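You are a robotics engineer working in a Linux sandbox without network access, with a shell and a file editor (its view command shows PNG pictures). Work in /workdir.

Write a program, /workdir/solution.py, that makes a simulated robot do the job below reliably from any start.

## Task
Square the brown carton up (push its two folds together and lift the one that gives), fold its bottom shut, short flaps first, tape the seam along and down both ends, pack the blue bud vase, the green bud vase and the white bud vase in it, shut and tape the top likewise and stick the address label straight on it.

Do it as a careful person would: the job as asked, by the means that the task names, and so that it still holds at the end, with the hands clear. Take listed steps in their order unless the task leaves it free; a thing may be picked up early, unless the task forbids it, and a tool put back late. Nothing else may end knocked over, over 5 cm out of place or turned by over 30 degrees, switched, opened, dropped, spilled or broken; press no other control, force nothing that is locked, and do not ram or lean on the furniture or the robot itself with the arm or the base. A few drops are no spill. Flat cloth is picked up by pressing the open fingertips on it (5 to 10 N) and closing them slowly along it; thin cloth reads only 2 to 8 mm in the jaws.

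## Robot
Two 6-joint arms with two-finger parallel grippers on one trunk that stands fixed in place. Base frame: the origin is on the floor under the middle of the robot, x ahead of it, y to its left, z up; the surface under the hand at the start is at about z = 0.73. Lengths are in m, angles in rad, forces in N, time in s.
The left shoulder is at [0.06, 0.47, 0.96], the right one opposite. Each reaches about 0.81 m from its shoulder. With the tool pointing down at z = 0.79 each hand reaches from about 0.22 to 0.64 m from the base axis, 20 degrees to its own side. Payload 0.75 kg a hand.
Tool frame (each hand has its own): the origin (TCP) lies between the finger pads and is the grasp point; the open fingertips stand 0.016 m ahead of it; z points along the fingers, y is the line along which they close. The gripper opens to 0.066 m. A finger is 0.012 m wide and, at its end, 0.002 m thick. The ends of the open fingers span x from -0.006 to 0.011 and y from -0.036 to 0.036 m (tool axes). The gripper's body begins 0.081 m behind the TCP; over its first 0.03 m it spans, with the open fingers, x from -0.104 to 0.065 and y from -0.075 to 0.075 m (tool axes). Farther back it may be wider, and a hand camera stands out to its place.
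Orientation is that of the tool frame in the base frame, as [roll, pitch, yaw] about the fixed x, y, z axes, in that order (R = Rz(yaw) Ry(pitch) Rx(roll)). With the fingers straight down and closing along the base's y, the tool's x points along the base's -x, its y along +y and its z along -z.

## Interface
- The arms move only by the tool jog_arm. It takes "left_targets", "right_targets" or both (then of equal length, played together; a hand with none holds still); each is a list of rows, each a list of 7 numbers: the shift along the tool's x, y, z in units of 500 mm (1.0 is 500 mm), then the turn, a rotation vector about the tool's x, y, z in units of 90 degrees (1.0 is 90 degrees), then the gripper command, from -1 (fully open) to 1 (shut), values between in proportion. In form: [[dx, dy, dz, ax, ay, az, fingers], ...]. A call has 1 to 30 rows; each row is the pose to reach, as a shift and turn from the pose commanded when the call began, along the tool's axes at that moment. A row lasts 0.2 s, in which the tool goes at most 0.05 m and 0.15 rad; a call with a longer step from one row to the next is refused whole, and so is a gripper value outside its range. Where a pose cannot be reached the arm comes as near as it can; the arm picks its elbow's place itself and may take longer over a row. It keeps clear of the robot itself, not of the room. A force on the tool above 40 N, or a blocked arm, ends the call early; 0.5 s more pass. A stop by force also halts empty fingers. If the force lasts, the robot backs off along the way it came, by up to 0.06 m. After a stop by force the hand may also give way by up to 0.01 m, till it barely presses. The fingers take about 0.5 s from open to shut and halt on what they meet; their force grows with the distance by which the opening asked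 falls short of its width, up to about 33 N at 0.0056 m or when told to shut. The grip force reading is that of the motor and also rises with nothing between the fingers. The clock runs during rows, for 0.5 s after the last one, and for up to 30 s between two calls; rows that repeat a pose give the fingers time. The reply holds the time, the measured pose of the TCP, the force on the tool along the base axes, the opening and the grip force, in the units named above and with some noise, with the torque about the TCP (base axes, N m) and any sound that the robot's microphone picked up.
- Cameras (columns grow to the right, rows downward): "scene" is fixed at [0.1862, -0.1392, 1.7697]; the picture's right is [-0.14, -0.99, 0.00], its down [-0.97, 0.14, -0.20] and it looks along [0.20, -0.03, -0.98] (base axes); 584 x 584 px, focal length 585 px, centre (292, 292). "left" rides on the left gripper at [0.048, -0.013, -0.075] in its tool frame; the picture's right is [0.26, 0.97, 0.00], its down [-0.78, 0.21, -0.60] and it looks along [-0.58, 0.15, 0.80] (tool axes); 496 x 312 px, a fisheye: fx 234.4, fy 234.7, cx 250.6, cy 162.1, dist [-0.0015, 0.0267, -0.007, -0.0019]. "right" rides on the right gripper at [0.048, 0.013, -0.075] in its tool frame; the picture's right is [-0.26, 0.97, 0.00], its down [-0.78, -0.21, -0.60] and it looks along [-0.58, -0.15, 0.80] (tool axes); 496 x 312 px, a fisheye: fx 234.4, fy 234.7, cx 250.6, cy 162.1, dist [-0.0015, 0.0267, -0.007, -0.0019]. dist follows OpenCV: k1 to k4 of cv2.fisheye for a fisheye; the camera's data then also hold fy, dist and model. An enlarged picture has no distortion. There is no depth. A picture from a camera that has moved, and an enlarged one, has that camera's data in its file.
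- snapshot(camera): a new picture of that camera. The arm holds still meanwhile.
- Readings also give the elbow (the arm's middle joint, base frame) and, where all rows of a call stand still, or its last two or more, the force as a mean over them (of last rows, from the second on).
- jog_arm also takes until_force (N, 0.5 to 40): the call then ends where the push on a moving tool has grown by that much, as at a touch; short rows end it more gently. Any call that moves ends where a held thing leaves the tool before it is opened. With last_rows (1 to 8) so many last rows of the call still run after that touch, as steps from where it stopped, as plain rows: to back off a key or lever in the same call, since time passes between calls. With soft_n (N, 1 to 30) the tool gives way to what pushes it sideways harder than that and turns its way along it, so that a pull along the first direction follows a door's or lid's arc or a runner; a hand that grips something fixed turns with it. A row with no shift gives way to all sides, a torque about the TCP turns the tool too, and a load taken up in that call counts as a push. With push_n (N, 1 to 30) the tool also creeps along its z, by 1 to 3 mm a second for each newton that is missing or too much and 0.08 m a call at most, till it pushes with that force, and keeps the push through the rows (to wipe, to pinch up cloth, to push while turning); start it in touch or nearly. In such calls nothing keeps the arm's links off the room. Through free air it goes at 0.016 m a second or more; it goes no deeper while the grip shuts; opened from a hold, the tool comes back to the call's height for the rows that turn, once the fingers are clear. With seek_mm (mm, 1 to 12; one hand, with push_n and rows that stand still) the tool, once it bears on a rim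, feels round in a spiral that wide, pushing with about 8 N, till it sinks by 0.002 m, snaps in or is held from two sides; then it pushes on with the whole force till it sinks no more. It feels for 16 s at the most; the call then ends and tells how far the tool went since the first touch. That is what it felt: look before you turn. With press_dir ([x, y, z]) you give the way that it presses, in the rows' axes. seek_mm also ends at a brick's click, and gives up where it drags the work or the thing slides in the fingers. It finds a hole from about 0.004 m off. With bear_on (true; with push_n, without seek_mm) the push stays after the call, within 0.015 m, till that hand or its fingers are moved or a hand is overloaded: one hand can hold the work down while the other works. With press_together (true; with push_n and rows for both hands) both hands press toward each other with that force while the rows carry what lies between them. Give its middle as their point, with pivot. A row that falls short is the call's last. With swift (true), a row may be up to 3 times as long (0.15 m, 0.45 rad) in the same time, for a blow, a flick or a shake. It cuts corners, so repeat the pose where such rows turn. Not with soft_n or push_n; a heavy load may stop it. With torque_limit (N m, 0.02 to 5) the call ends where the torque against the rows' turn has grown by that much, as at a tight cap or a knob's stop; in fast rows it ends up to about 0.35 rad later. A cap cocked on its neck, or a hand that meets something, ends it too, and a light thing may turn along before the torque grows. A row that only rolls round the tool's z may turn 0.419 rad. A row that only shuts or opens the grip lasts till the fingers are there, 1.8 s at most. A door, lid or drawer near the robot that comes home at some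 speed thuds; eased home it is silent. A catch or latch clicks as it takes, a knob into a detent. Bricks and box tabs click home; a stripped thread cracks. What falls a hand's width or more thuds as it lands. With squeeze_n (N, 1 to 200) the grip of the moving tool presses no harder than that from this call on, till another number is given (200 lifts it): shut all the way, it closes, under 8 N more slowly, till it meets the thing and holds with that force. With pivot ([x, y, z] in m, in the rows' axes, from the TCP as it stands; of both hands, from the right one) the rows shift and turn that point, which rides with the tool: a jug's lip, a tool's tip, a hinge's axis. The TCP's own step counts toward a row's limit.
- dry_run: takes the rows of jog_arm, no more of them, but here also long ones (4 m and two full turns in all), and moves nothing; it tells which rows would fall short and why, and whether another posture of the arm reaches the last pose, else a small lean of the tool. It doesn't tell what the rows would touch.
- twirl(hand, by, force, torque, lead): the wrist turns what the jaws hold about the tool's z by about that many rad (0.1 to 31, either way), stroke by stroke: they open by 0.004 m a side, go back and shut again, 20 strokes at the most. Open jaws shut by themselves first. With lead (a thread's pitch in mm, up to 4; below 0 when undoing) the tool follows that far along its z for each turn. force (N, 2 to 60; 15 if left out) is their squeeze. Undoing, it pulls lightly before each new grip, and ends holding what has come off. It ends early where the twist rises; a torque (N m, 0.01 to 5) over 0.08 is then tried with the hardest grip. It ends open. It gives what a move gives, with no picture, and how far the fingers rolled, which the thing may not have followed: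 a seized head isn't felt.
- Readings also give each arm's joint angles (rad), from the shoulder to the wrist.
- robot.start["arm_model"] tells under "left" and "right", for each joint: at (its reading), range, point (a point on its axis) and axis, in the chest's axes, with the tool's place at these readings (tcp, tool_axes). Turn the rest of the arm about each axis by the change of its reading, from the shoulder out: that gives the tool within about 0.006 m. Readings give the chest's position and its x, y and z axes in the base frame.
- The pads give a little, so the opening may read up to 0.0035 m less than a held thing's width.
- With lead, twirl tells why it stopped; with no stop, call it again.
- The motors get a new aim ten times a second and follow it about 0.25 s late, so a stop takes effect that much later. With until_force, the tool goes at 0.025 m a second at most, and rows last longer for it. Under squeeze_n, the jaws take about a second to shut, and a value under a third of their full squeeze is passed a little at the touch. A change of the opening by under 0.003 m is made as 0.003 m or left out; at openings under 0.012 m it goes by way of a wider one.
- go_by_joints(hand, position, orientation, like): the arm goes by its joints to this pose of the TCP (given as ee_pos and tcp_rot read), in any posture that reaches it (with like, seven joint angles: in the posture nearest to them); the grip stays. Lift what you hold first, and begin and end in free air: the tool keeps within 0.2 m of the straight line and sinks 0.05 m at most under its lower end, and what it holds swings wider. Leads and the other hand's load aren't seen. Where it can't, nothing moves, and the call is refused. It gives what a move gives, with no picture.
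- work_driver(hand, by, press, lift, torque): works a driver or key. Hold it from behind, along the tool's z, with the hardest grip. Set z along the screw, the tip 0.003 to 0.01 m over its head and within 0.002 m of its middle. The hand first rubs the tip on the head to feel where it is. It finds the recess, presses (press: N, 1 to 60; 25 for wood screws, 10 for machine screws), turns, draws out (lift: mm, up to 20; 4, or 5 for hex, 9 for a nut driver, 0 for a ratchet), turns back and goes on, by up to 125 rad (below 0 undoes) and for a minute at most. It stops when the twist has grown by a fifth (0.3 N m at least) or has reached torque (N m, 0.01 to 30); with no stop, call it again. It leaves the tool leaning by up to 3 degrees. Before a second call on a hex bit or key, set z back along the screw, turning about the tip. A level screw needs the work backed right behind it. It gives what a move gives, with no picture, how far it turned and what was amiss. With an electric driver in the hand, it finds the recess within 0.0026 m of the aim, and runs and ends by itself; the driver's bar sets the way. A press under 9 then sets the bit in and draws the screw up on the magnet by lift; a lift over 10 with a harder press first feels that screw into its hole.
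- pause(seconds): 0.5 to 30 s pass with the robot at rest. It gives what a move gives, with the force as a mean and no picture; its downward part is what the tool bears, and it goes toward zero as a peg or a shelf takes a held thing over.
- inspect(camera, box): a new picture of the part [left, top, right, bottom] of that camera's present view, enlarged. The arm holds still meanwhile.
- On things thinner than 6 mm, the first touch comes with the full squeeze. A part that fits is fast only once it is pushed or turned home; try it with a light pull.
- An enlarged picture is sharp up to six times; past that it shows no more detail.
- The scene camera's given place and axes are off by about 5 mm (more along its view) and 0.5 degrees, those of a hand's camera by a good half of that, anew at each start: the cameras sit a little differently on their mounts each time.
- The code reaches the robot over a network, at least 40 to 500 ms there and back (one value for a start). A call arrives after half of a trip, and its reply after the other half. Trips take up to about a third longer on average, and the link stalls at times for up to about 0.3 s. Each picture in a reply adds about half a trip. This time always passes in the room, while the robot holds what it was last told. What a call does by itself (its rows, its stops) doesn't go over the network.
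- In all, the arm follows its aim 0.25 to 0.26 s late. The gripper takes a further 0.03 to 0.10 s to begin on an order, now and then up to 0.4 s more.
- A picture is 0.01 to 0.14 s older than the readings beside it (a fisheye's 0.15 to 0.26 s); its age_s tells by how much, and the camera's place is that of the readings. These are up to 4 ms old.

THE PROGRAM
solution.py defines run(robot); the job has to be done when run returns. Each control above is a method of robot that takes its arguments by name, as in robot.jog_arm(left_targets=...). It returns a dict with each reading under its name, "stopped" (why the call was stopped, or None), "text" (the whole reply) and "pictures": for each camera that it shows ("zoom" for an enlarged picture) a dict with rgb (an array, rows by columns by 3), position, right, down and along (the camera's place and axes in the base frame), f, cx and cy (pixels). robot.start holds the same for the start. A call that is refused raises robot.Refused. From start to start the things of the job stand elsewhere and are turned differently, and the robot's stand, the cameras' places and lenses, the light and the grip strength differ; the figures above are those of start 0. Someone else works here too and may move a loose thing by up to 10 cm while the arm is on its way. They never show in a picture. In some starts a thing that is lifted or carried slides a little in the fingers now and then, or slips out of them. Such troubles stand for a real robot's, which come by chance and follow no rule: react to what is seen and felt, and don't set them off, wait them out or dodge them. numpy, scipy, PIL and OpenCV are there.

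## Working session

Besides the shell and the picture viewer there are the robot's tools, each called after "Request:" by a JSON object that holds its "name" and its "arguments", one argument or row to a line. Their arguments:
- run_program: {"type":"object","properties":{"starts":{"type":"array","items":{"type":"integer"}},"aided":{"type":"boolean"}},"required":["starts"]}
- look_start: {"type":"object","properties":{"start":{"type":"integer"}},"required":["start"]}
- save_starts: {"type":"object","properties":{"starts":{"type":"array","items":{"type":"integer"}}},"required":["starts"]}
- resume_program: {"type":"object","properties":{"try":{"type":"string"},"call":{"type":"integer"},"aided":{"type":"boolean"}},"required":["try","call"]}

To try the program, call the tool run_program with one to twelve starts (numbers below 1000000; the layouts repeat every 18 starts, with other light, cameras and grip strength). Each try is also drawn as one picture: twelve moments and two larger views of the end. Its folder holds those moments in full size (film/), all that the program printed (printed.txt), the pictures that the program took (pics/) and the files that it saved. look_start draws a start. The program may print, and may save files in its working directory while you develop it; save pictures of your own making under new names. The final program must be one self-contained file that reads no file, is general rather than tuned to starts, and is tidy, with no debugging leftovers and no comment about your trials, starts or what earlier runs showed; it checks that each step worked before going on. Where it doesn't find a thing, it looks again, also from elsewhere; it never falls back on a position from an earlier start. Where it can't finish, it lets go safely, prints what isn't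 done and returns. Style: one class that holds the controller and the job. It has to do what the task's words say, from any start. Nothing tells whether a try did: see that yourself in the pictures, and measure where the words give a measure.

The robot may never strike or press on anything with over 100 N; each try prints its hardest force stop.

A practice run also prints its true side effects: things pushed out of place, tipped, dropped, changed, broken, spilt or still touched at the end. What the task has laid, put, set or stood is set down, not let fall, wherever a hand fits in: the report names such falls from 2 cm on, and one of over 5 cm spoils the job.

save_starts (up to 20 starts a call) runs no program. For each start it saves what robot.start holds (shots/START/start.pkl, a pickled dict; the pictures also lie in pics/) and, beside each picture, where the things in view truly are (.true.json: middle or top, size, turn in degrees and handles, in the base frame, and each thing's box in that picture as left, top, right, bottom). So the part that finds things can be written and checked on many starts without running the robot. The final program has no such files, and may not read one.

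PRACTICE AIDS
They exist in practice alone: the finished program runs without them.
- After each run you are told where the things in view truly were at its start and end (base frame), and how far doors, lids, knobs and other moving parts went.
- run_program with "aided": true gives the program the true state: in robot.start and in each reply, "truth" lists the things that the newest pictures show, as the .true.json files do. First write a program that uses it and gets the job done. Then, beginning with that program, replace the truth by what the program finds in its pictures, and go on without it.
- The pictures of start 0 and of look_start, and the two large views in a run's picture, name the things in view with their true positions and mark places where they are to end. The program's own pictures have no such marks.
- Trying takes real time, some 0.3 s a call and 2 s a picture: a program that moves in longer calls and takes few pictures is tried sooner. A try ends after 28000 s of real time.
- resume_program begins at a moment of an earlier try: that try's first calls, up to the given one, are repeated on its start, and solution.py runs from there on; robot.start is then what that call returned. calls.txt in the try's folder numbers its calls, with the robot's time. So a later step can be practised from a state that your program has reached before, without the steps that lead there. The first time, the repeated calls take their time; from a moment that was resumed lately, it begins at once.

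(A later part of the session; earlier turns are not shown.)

```bash
cd /workdir/src; cat 6_control.py; cat 7_find.py
```

```text
# ---------------------------------------------------------------- controller and job

class Trouble(Exception):
    """A step did not go as planned."""


# What an arm was last told: the joint readings aimed at, the way each joint last ran, the push and the pose sent.
Order = namedtuple('Order', 'aim sense push sent')
COLOURS = ('blue', 'green', 'white')
# The angles that the short and the long flaps may have: open, sprung back or shut.
FLAP_STATES = ((0, 0), (55, 0), (86, 0), (88, 55), (90, 90))
BOARD_SLIDE = 0.04
NO_PUSH = np.zeros(3)
# What a hand holds: its name, mass, centre of weight and outer points, and the hand's pose in that thing's frame.
Load = namedtuple('Load', 'name mass centre points grasp')
NO_LOAD = Load(None, 0.0, np.zeros(3), np.zeros((0, 3)), np.eye(4))


class Packer:
    def __init__(self, robot):
        self.robot = robot
        self.q, self.opening, self.heard = {}, {}, []
        self.read(robot.start)
        self.errors = np.zeros(len(ERROR_SPREAD))
        self.order = {side: Order(q, np.zeros(6), NO_PUSH, forward(side, q)) for side, q in self.q.items()}
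        self.leads = {side: np.zeros((2, 6)) for side in SIDES}
        self.grip = {side: WIDE for side in SIDES}
        self.load = {side: NO_LOAD for side in SIDES}
        self.whites = {camera: [] for camera in ERRORS}
        self.scene = None
        self.blocks = {'robot': BODY, 'easel': [EASEL], 'unknown': [UNKNOWN]}
        self.sightings, self.places, self.vases = [], [], {}
        self.tube = self.box = self.board = self.board_home = self.label = self.gun = self.edge = self.site = None
        self.watched = self.peeling = self.gun_home = self.fallen = None
        self.lifted = self.upright = self.stands = self.retrying = False

    # ------------------------------------------------------------ moving

    def read(self, reply):
        for side in SIDES:
            self.q[side] = np.delete(np.array(reply[side + '_joint angles'], float), 2)
            self.opening[side] = reply[side + '_opening']
        self.heard += re.findall(r'heard:.*', reply['text'])
        return reply

    def offsets(self, side):
        return self.errors[ERRORS[side]][:6]

    def at(self, side):
        return forward(side, self.q[side] + self.offsets(side))

    def goal(self, side):
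        return forward(side, self.order[side].aim + self.offsets(side))

    def next_order(self, side, last, aim, push):
        """The order that brings the soft joints to an aim, against their friction, the weights and a push."""
        sense = np.clip(last.sense + (aim - last.aim) / 0.002, -1, 1)
        sag, bend = (give(side, aim, force, self.load[side][1:3]) for force in (NO_PUSH, push))
        friction = sense * (JOINT_FRICTION + LOAD_FRICTION * np.abs(sag))
        lead = (self.leads[side][0] * (1 - sense) + self.leads[side][1] * (1 + sense)) / 2
        sent = np.clip(aim + bend + friction + lead, JOINT_LOW + 0.01, JOINT_HIGH - 0.01)
        return Order(aim, sense, push, forward(side, sent))

    def learn(self, side, run):
        """Corrects the leads of the joints that have just run through free air."""
        miss = np.clip(self.order[side].aim - self.q[side], -0.008, 0.008)
        self.leads[side] += 0.6 * miss * np.array([run < -0.005, run > 0.005])

    def send_by_joints(self, side, order):
        reply = self.read(self.robot.go_by_joints(
            hand=side, position=order.sent[:3, 3].tolist(), like=np.insert(order.aim, 2, 0).tolist(),
            orientation=Rotation.from_matrix(order.sent[:3, :3]).as_euler('xyz').tolist()))
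        self.order[side] = order
        return reply

    def resume(self):
        """After a stop the robot has dropped its commands, so both arms take up their orders again."""
        for side in SIDES:
            self.send_by_joints(side, self.order[side])

    def check_loads(self, reply):
        """Halts when a thing has slipped. It counts as gone unless the shutting fingers have caught it again."""
        for side, load in self.load.items():
            slipped = f'({side} hand): the held thing left' in reply['text'] and self.grip[side] == 0
            if slipped or load.mass and self.opening[side] < 0.008:
                self.load[side], self.fallen = NO_LOAD, apply(self.at(side), load.centre)
                self.order[side] = self.next_order(side, self.order[side], self.q[side], NO_PUSH)
                self.resume()
                self.play({side: [self.order[side]] * 5})
                if load.mass and self.opening[side] > 0.008:
                    self.load[side] = load
                raise Trouble(f'the {side} hand has lost its hold')

    @staticmethod
    def as_row(step, opening):
        return np.r_[step[:3, 3] / 0.5, rotation_vector(step[:3, :3]) / (90 * DEG), 1 - 2 * opening / WIDE].tolist()

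    def play(self, orders, grips=(), **options):
        """Plays equally long lists of orders as rows, and goes on once after a stop."""
        done, stops, count = 0, 0, len(next(iter(orders.values())))
        before = dict(self.grip)
        self.grip.update(grips)
        openings = {side: np.linspace(before[side], self.grip[side], count + 1)[1:] for side in orders}
        while done < count:
            rows = {}
            for side in orders:
                steps = [inverse(self.order[side].sent) @ order.sent for order in orders[side][done:done + 30]]
                rows[side + '_targets'] = list(map(self.as_row, steps, openings[side][done:]))
            reply = self.read(self.robot.jog_arm(**rows, **options))
            short = re.search(r'out of reach.*?row (\d+)', reply['text'])
            row = short or re.search(r'in row (\d+)', reply['text'])
            played = max(int(row.group(1)) - 3 if row else 0, 0) if short or reply['stopped'] else 30
            done = min(done + played, count)
            if played:
                self.order.update({side: orders[side][done - 1] for side in orders})
            self.check_loads(reply)
            if short or reply['stopped']:
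                stops += 1
                self.resume()
            if short:
                self.blocks['robot'] = [(T, half + 0.006) for T, half in self.blocks['robot']]
                raise Trouble('an arm fell short of a pose')
            if stops > 1:
                raise Trouble('an arm was stopped: ' + str(reply['stopped']))

    def glide(self, step=0.03, grips=(), free=False, **paths):
        """Moves the hands in step along straight lines through poses, each alone or paired with a push."""
        paths = {side: path if isinstance(path, list) else [path] for side, path in paths.items()}
        poses, pushes = {side: [self.goal(side)] for side in paths}, {side: [self.order[side].push] for side in paths}
        for k in range(max(map(len, paths.values()))):
            ends = {side: split(path[min(k, len(path) - 1)]) for side, path in paths.items()}
            count = 1 + int(max(max(*np.divide(apart(poses[side][-1], T), (step, 0.1)),
                                    norm(push - pushes[side][-1]) / 5)
                                for side, (T, push) in ends.items()))
            for side, (T, push) in ends.items():
                poses[side] += between(poses[side][-1], T, count)
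                pushes[side] += list(np.linspace(pushes[side][-1], push, count + 1)[1:])
        orders = {}
        for side in paths:
            offsets = self.offsets(side)
            qs = follow(side, self.order[side].aim + offsets, [within_reach(side, T) for T in poses[side][1:]])
            if qs is None or np.any(qs - offsets < JOINT_LOW - 0.1) or np.any(qs - offsets > JOINT_HIGH + 0.1):
                raise Trouble(f'the {side} arm cannot reach a pose')
            orders[side] = [self.order[side]]
            for q, push in zip(qs, pushes[side][1:]):
                orders[side].append(self.next_order(side, orders[side][-1], q - offsets, push))
        self.play(self.in_short_rows(orders), grips)
        for side in paths if free else ():
            self.learn(side, orders[side][-1].aim - orders[side][max(-4, -len(orders[side]))].aim)

    @staticmethod
    def in_short_rows(orders):
        """The orders after the first, with more between them wherever a row would be too long."""
        rows = {side: [] for side in orders}
        for k in range(1, len(next(iter(orders.values())))):
            steps = [(*apart(way[k - 1].sent, way[k].sent), np.abs(way[k].aim - way[k - 1].aim).max())
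                     for way in orders.values()]
            count = 1 + int(np.divide(steps, (0.048, 0.145, 0.16)).max())
            for side, way in orders.items():
                rows[side] += [way[k]._replace(sent=T) for T in between(way[k - 1].sent, way[k].sent, count)]
        return rows

    def settle(self, step=0.03, grips=(), **paths):
        """Glides through free air and learns from where the joints come to rest."""
        self.glide(step, grips, True, **paths)

    def fingers(self, side, opening, squeeze=200):
        """Opens or shuts a hand, and waits till shutting fingers have come to rest."""
        self.grip[side] = opening
        self.play({side: [self.order[side]] * 2}, squeeze_n=squeeze)
        before = np.inf
        while not opening and 0.001 < self.opening[side] < before - 0.0005:
            before = self.opening[side]
            self.wait(0.5)

    def hold(self, side, name, mass, centre, points, grasp):
        """Notes that a hand holds a thing, whose centre of weight and outer points are given in its own frame."""
        self.load[side] = Load(name, mass, apply(inverse(grasp), centre), apply(inverse(grasp), points), grasp)
        self.blocks.pop(name, None)

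    def let_go(self, side, opening):
        self.load[side] = NO_LOAD
        with suppress(Trouble):
            self.glide(**{side: self.goal(side)})
        self.fingers(side, opening)

    def wait(self, seconds):
        self.read(self.robot.pause(seconds=seconds))

    def obstacles(self, without=()):
        return [block for name, blocks in self.blocks.items() if name not in without for block in blocks]

    def clearances(self, side, qs):
        """Distance of an arm from each obstacle and from the other arm (rows), for postures (columns)."""
        points = np.vstack([hand_points(side, self.grip[side]), self.load[side].points])
        both = [qs if each == side else self.order[each].aim[None] + self.offsets(each) for each in SIDES]
        return np.vstack([room(side, qs, self.obstacles() + [TABLE_BLOCK], points), arm_gap(*both) + 0.01])

    def route(self, side, start, end):
        """Postures to pass on the way to the end, so that the arm comes no nearer to anything than it must."""
        needed = np.minimum(self.clearances(side, np.array([start, end])).min(axis=1), 0.025)

        def slack(stations):
            qs = np.vstack([np.linspace(a, b, 3 + int(np.abs(b - a).max() / 0.06))
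                            for a, b in zip([start] + stations, stations)])
            return (self.clearances(side, qs).min(axis=1) - needed).min()

        def lifted(q, angle):
            return [np.maximum(q - angle * np.eye(6)[1], JOINT_LOW + 0.1)] if angle else []

        lifts = sorted(itertools.product((0, 0.15, 0.35, 0.6), repeat=2), key=sum)
        best = (-np.inf, None)
        for middle, (first, last) in itertools.product(([], [PARK[side]]), lifts):
            stations = lifted(start, first) + middle + lifted(end, last) + [end]
            best = max(best, (slack(stations), stations), key=lambda pair: pair[0])
            if best[0] > -0.002:
                break
        if best[0] < -0.015:
            raise Trouble(f'the {side} arm finds no free way')
        return best[1]

    def trace(self, side, q):
        """Glides gently to a posture along the way that the joints take."""
        start = self.order[side].aim + self.offsets(side)
        qs = np.linspace(start, q, 2 + int(np.abs(q - start).max() / 0.09))
        self.settle(0.04, **{side: list(forward(side, qs[1:]))})

    def swing(self, side, q, halvings=3):
        """Goes straight by the joints to a posture, in shorter stretches where it is far or the robot refuses."""
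        last, reply = self.order[side], None
        if np.abs(q - last.aim).max() < 2.6:
            with suppress(self.robot.Refused):
                reply = self.send_by_joints(side, self.next_order(side, last, q - self.offsets(side), NO_PUSH))
                self.check_loads(reply)
        if reply is None and halvings:
            for stop in ((last.aim + self.offsets(side) + q) / 2, q):
                self.swing(side, stop, halvings - 1)
        elif reply is None:
            self.trace(side, q)
        elif reply['stopped']:
            self.order[side] = last
            self.resume()
            raise Trouble(f'the {side} arm was stopped on its way')
        else:
            self.learn(side, self.order[side].aim - last.aim)

    def ferry(self, side, q):
        """Carries a load to a posture. Rows are gentler, but only the joints' way leads through a straight wrist."""
        bends = self.order[side].aim[4], q[4]
        if np.prod(bends) > 0 and np.abs(bends).min() > 0.1:
            self.trace(side, q)
        if np.abs(self.q[side] + self.offsets(side) - q).max() > 0.15:
            self.swing(side, q)

    def travel(self, side, q, opening=None):
        if opening is not None and opening != self.grip[side]:
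            self.fingers(side, opening)
        for station in self.route(side, self.order[side].aim + self.offsets(side), q):
            (self.ferry if self.load[side].mass else self.swing)(side, station)

    def reach(self, side, poses, opening=None):
        """Travels to the first of some poses, in the posture that suits all of them."""
        qs = easiest(side, [within_reach(side, T) for T in filled(poses)])
        if ease(qs) < -0.12:
            raise Trouble(f'the {side} arm cannot reach the work')
        self.travel(side, qs[0], opening)

    def park(self, *sides):
        for side in sides or SIDES:
            self.travel(side, PARK[side] + self.offsets(side))

    # ------------------------------------------------------------ looking

    def developed(self, picture, camera):
        """A picture as a view, with its camera as it was given."""
        view = dict(picture, camera=camera, q=self.q.get(camera))
        view.update({name: np.array(picture[name], float) for name in ('position', 'right', 'down', 'along')})
        whites = self.whites[camera]
        white = table_colour(view) if len(whites) < (1 if camera == 'scene' else 5) else None
        whites += [] if white is None else [white]
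        view['maps'] = tint_maps(view['rgb'], np.median(whites, axis=0) if whites else np.ones(3))
        return view

    def snapshot(self, camera):
        if camera != 'scene':
            self.wait(0.5)
        return self.developed(self.robot.snapshot(camera=camera)['pictures'][camera], camera)

    def zoom(self, centre, half):
        """The scene camera's enlarged view of so much round a point."""
        size = np.array(self.scene['rgb'].shape[1::-1])
        span = min(half * self.scene['f'] / norm(centre - self.scene['position']), size.min() / 2)
        middle = np.clip(project(self.scene, np.asarray(centre)), span, size - span)
        box = [int(v) for v in (*(middle - span), *(middle + span))]
        return self.developed(self.robot.inspect(camera='scene', box=box)['pictures']['zoom'], 'scene')

    def true(self, *views):
        return [corrected(view, self.errors) for view in views]

    def tour(self, side, target, distance, count, pitches=(40, 55, 70, 85), facing=Z, cone=66):
        """Yields a hand's views of a point, from the nearest good posture on through postures far from each other."""
        qs = viewpoints(side, np.asarray(target), distance, pitches)
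        if len(qs):
            sights = unit(apply(forward(side, qs), MOUNT[side][None])[:, 0] - target)
            qs = qs[(self.clearances(side, qs).min(axis=0) > 0.035) & (sights @ facing > np.cos(cone * DEG))]
        weights = np.array([2, 2, 2, 1, 1.5, 0.6])
        gaps = norm((qs - self.q[side]) * weights) if len(qs) else []
        for k in range(min(count, len(qs))):
            q = qs[np.argmax(gaps) if k else np.argmin(gaps)]
            gaps = np.minimum(gaps if k else np.inf, norm((qs - q) * weights))
            self.travel(side, q, None if self.load[side].name else WIDE)
            yield self.snapshot(side)

    # ------------------------------------------------------------ finding things

    def find_flat(self, guess=(0.42, -0.22, -np.pi / 2), reach=0.28):
        """Place of the flat carton, and the scene view that shows it. Where that camera misses it, a hand looks too."""
        def sought(views):
            place, score = seek(views, 'brown', flat_shape, guess, reach, np.arange(-90, 90, 4) * DEG, 0.006)
            return place if score > 0.2 else None

        self.scene = self.snapshot('scene')
        place = sought(self.true(self.scene))
        if place is None:
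            place = self.search_table('the flat carton', 'right', [*guess[:2], TABLE], 0.4, sought)
            self.park('right')
        view = self.zoom([*place[:2], TABLE], 0.24)
        place, share, _ = refine(self.true(view), 'brown', flat_shape, place, [0.02, 0.02, 0.1])
        if share < 0.4:
            raise Trouble('the flat carton was not found')
        return place, view

    def measure_flat(self, count):
        """Finds the flat carton and calibrates the arms and cameras on it."""
        self.park()
        place, view = self.find_flat()
        self.blocks.setdefault('wall', [(pose([0.4, place[1] - WALL_GAP - 0.5, 1]), np.array([1, 0.5, 1]))])
        for _ in range(3):
            views, first = [view], place
            for side in SIDES:
                views += self.tour(side, [*place[:2], TABLE], 0.34, count)
                self.park(side)
            place, view = self.find_flat(first, 0.14)
            if norm(place[:2] - first[:2]) < 0.003 and abs(place[2] - first[2]) < DEG:
                break
        else:
            raise Trouble('the flat carton does not keep still')
        for _ in range(2):
            traced = [(view, len(self.places), trace_flat(*self.true(view), place)) for view in views]
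            sightings = self.sightings + [sighting for sighting in traced if sighting[2] is not None]
            self.errors, places = calibrate(sightings, self.places + [place], self.errors)
            place = places[-1]
        self.sightings = [(dict(view, rgb=None, maps=None), k, edges) for view, k, edges in sightings]
        self.places = places
        if min(sum(view['camera'] == side for view, _, _ in sightings) for side in SIDES) < 3:
            raise Trouble('the hands did not see enough of the flat carton')
        self.note_tube([*place, FLAT_SKEW])

    def search(self, what, centre, half, tour, fit):
        """Looks with the scene camera, whose view an arm may block, and along a hand's tour till the fit succeeds."""
        views = self.true(self.zoom(centre, half))
        for view in tour:
            views += self.true(view)
            for some in (views, views[1:])[:len(views) - 1]:
                found = fit(some)
                if found is not None:
                    return found
        raise Trouble(what + ' was not found')

    def search_table(self, what, side, centre, distance, fit):
        return self.search(what, centre, 0.25, self.tour(side, centre, distance, 5, (60, 72, 85)), fit)

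    def ground(self, points):
        """Height of what a vase would stand on at these points."""
        over_board = block_distance(board_blocks(self.board)[0], points * [1, 1, 0] + BOARD_TOP * Z) < 0.001
        return np.where(over_board, BOARD_TOP, TABLE)

    def note_vase(self, colour, foot):
        self.vases[colour], self.blocks[colour] = foot, vase_blocks(foot)

    def find_vases(self, colours):
        """Finds the board and the vases that are still to be packed."""
        def fit(views):
            board, score = seek(views, 'wood', board_shape, [0.38, 0.08, 0], 0.22, np.arange(0, 180, 5) * DEG)
            self.board, share, _ = refine(views, 'wood', board_shape, board, [0.02, 0.02, 0.1])
            feet = [seek_vase(views, colour, np.array([*board[:2], BOARD_TOP]), 0.2, self.ground) for colour in colours]
            return feet if score > 0.2 and share > 0.4 and all(foot is not None for foot in feet) else None

        guess = (0.38, 0.08) if self.board is None else self.board[:2]
        for colour, foot in zip(colours, self.search_table('a vase', 'left', [*guess, BOARD_TOP], 0.32, fit)):
            self.note_vase(colour, foot)
        self.blocks['board'] = board_blocks(self.board)

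    def find_label(self):
        def fit(views):
            feeder, _ = seek(views, 'navy', feeder_shape, [0.55, 0.05, 0], 0.25, np.arange(-45, 45, 6) * DEG, 0.005)
            label, score = seek(views, 'paper', label_shape, feeder * [1, 1, 0], 0.045,
                                np.arange(-60, 61, 4) * DEG, 0.003)
            label, share, _ = refine(views, 'paper', label_shape, label, [0.02, 0.02, 0.1], (0.006, 0.003))
            return label if score > 0.18 and share > 0.4 else None

        guess = (0.53, 0.06) if self.label is None else self.label[:2]
        self.label = self.search_table('the label', 'left', [*guess, LABEL_Z], 0.28, fit)
        self.blocks['feeder'] = feeder_blocks(self.label)

    def find_gun(self):
        """Finds the tape gun on the right of the table or, if it was not laid back, any way round where it fell."""
        def fit(views):
            gun, score = seek(views, 'red', gun_shape, [*guess[:2], 0], reach, np.arange(-turn, turn + 1, 4) * DEG)
            gun, share, hits = refine(views, 'red', gun_shape, gun, [0.02, 0.02, 0.1])
            return gun if score > 0.2 and share > 0.4 and hits > 40 else None

        if self.gun_home is None:
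            guess = np.array([0.58, self.tube[1] - 0.33]) if self.gun is None else self.gun[:2]
            centre, reach, turn = guess + [-0.15, 0.03], 0.22, 60
        else:
            centre, guess, reach, turn = self.fallen, self.fallen, 0.27, 180
        self.gun = self.search_table('the tape gun', 'right', [*centre[:2], GUN_Z], 0.36, fit)
        self.blocks['gun'] = gun_blocks(self.gun)

    def keep_watch(self):
        """Looks whether someone has moved the things that stand about, and finds those anew that look different."""
        self.park()
        before, self.watched = self.watched, self.snapshot('scene')
        finders = [(list(self.vases), partial(self.find_vases, list(self.vases))), (['feeder'], self.find_label),
                   (['gun'], self.find_gun)]
        self.note('watch', [round(float(changed(*self.true(before or self.watched, self.watched), self.blocks[name])), 2) for names, _ in finders for name in names if name in self.blocks])  # dev
        for names, find in finders if before else ():
            if any(changed(*self.true(before, self.watched), self.blocks[name]) > 0.4
                   for name in names if name in self.blocks):
                with suppress(Trouble):
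                    find()
                self.park()
        if self.site is not None and min(work_margins(self.site, self.obstacles(['carton']), self.edge)) < 0:
            self.site = plan_work(self.obstacles(['carton']), self.edge)[0]

    def note_carton(self, solids, place):
        self.blocks['carton'] = carton_blocks(solids, level(*place[:2], TABLE, place[2]))

    def note_tube(self, tube):
        self.tube, self.stands = np.array(tube), False
        self.note_carton(tube_shape(self.tube, self.upright), self.tube)

    def find_tube(self):
        """Measures the opened carton as it lies, from the scene camera and the right hand. Tells how well it fits."""
        guess, shape = self.tube, partial(tube_shape, shut=self.upright)
        self.park('left')
        views = [*self.tour('right', [*guess[:2], 0.79], 0.36, 2 + self.retrying, (35, 50))]
        self.park('right')
        views.append(self.zoom([*guess[:2], 0.8], 0.3))
        fits = []
        for skew in np.array([90] if self.upright else [90, 65, 40, 20, 5]) * DEG:
            start, _ = seek(self.true(views[-1]), 'brown', shape, skewed(guess, skew), 0.12,
                            np.arange(-40, 41, 4) * DEG, 0.005)
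            fits.append(refine(self.true(*views), 'brown', shape, start, [0.02, 0.02, 0.1, 0.3],
                               (0.02, 0.012, 0.006, 0.003)))
            if fits[-1][1] > 0.7:
                break
        tube, share, _ = max(fits, key=lambda fit: fit[1])
        self.note('tube', tube[:2], tube[2:] / DEG, share)  # dev
        if share < 0.4:
            raise Trouble('the lying carton was not found')
        self.note_tube(tube)
        return share

    def measure_tube(self):
        """Measures the lying carton, however far it has been opened."""
        if self.lifted:
            self.find_tube()
            self.lifted = self.tube[3] > 5 * DEG
        if not self.lifted:
            self.measure_flat(3)

    def lies_still(self):
        view = self.true(self.zoom([*self.tube[:2], TABLE], 0.26))
        now, share, _ = refine(view, 'brown', lambda p: tube_shape([*p, self.tube[3]], self.upright), self.tube[:3],
                               [0.02, 0.02, 0.1], (0.02, 0.01, 0.004))
        leniency = 1 + 2 * np.sin(self.tube[3])
        self.note('lies', (now - self.tube[:3]) * [1000, 1000, 1 / DEG], share)  # dev
        return share > 0.45 and np.all(np.abs(now - self.tube[:3]) < leniency * np.array([0.004, 0.004, 2 * DEG]))

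    def note_box(self, place, short, long):
        """Notes where the carton is expected to stand, square, with its short and long flaps at these angles."""
        self.box, self.stands = np.array([*place[:3], np.pi / 2, *np.array([short, long, short, long]) * DEG]), True
        self.note_carton(box_shape(self.box, self.upright), self.box)

    def fit_box(self, views, guess, reaches=(0.015, 0.008, 0.004, 0.003)):
        spread = [0.02, 0.02, 0.1, 0.05] + [0.15] * 4
        return refine(views, 'brown', partial(box_shape, upright=self.upright), guess, spread, reaches)[:2]

    def find_box(self):
        """Measures the standing carton and its flaps with all cameras. Tells how well it fits."""
        def sought(flaps, degrees):
            shape, turns = partial(box_shape, upright=self.upright), np.arange(-degrees, degrees + 1, 4) * DEG
            return seek(self.true(views[0]), 'brown', shape, [*self.box[:3], np.pi / 2, *flaps], 0.14, turns)[0]

        self.park()
        views = [self.zoom(standing(self.box, self.upright)[:3, 3] + 0.03 * Z, 0.27)]
        guess = sought(self.box[4:], 40)
        self.note_carton(box_shape(guess, self.upright), guess)
        for side in SIDES:
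            views += self.tour(side, standing(guess, self.upright)[:3, 3], 0.36, 1 + self.retrying, (40, 50, 60))
            self.park(side)
        fits = [self.fit_box(self.true(*views), guess)]
        for flaps in FLAP_STATES if fits[0][1] < 0.65 or self.retrying else ():
            fits.append(self.fit_box(self.true(*views), sought(np.tile(flaps, 2) * DEG, 88)))
        box, share = max(fits, key=lambda fit: fit[1] + 0.03 * (fit is fits[0]))
        self.note('box', box[:2], box[2:] / DEG, [round(fit[1], 2) for fit in fits[1:]], share)  # dev
        if share < 0.5:
            raise Trouble('the standing carton was not found')
        box[4:] = np.roll(box[4:], 2 * (abs(wrap(box[2] - self.site[2])) > np.pi / 2))
        box[2] = self.site[2] + wrap(2 * (box[2] - self.site[2])) / 2
        self.box = box
        self.note_carton(box_shape(box, self.upright), box)
        return share

    def find_carton(self, shut):
        """Finds out whether the carton lies or stands and, once its bottom is shut, which way up."""
        lying_fit = standing_fit = 0
        self.upright, self.tube = shut, laid(self.site) if shut else self.tube
        with suppress(Trouble):
            lying_fit = self.find_tube()
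        self.upright = False
        self.note_box(self.site, 90 * shut, 90 * shut)
        with suppress(Trouble):
            standing_fit = self.find_box()
        if not lying_fit and not standing_fit:
            raise Trouble('the carton was not found')
        if lying_fit > standing_fit:
            self.upright = shut
            self.note_tube(self.tube)
        elif shut and not self.seam_is_taped():
            self.upright = True
            self.note_box(self.box, 0, 0)

    def follow_box(self, angles=None):
        """Checks with the scene camera that the carton has shifted little, and gives its frame as it stands now."""
        self.box[4:] = self.box[4:] if angles is None else np.array(angles) * DEG
        view = self.true(self.zoom(standing(self.box, self.upright)[:3, 3], 0.22))
        now, share = self.fit_box(view, self.box, (0.015, 0.008, 0.004))
        self.note('still', (now - self.box)[:2] * 1000, (now - self.box)[2:] / DEG, share)  # dev
        if share < 0.45 or norm(now[:2] - self.box[:2]) > 0.018 or abs(now[2] - self.box[2]) > 8 * DEG:
            raise Trouble('the carton has been moved')
        self.box[:3] = now[:3]
        return standing(self.box, self.upright)
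```

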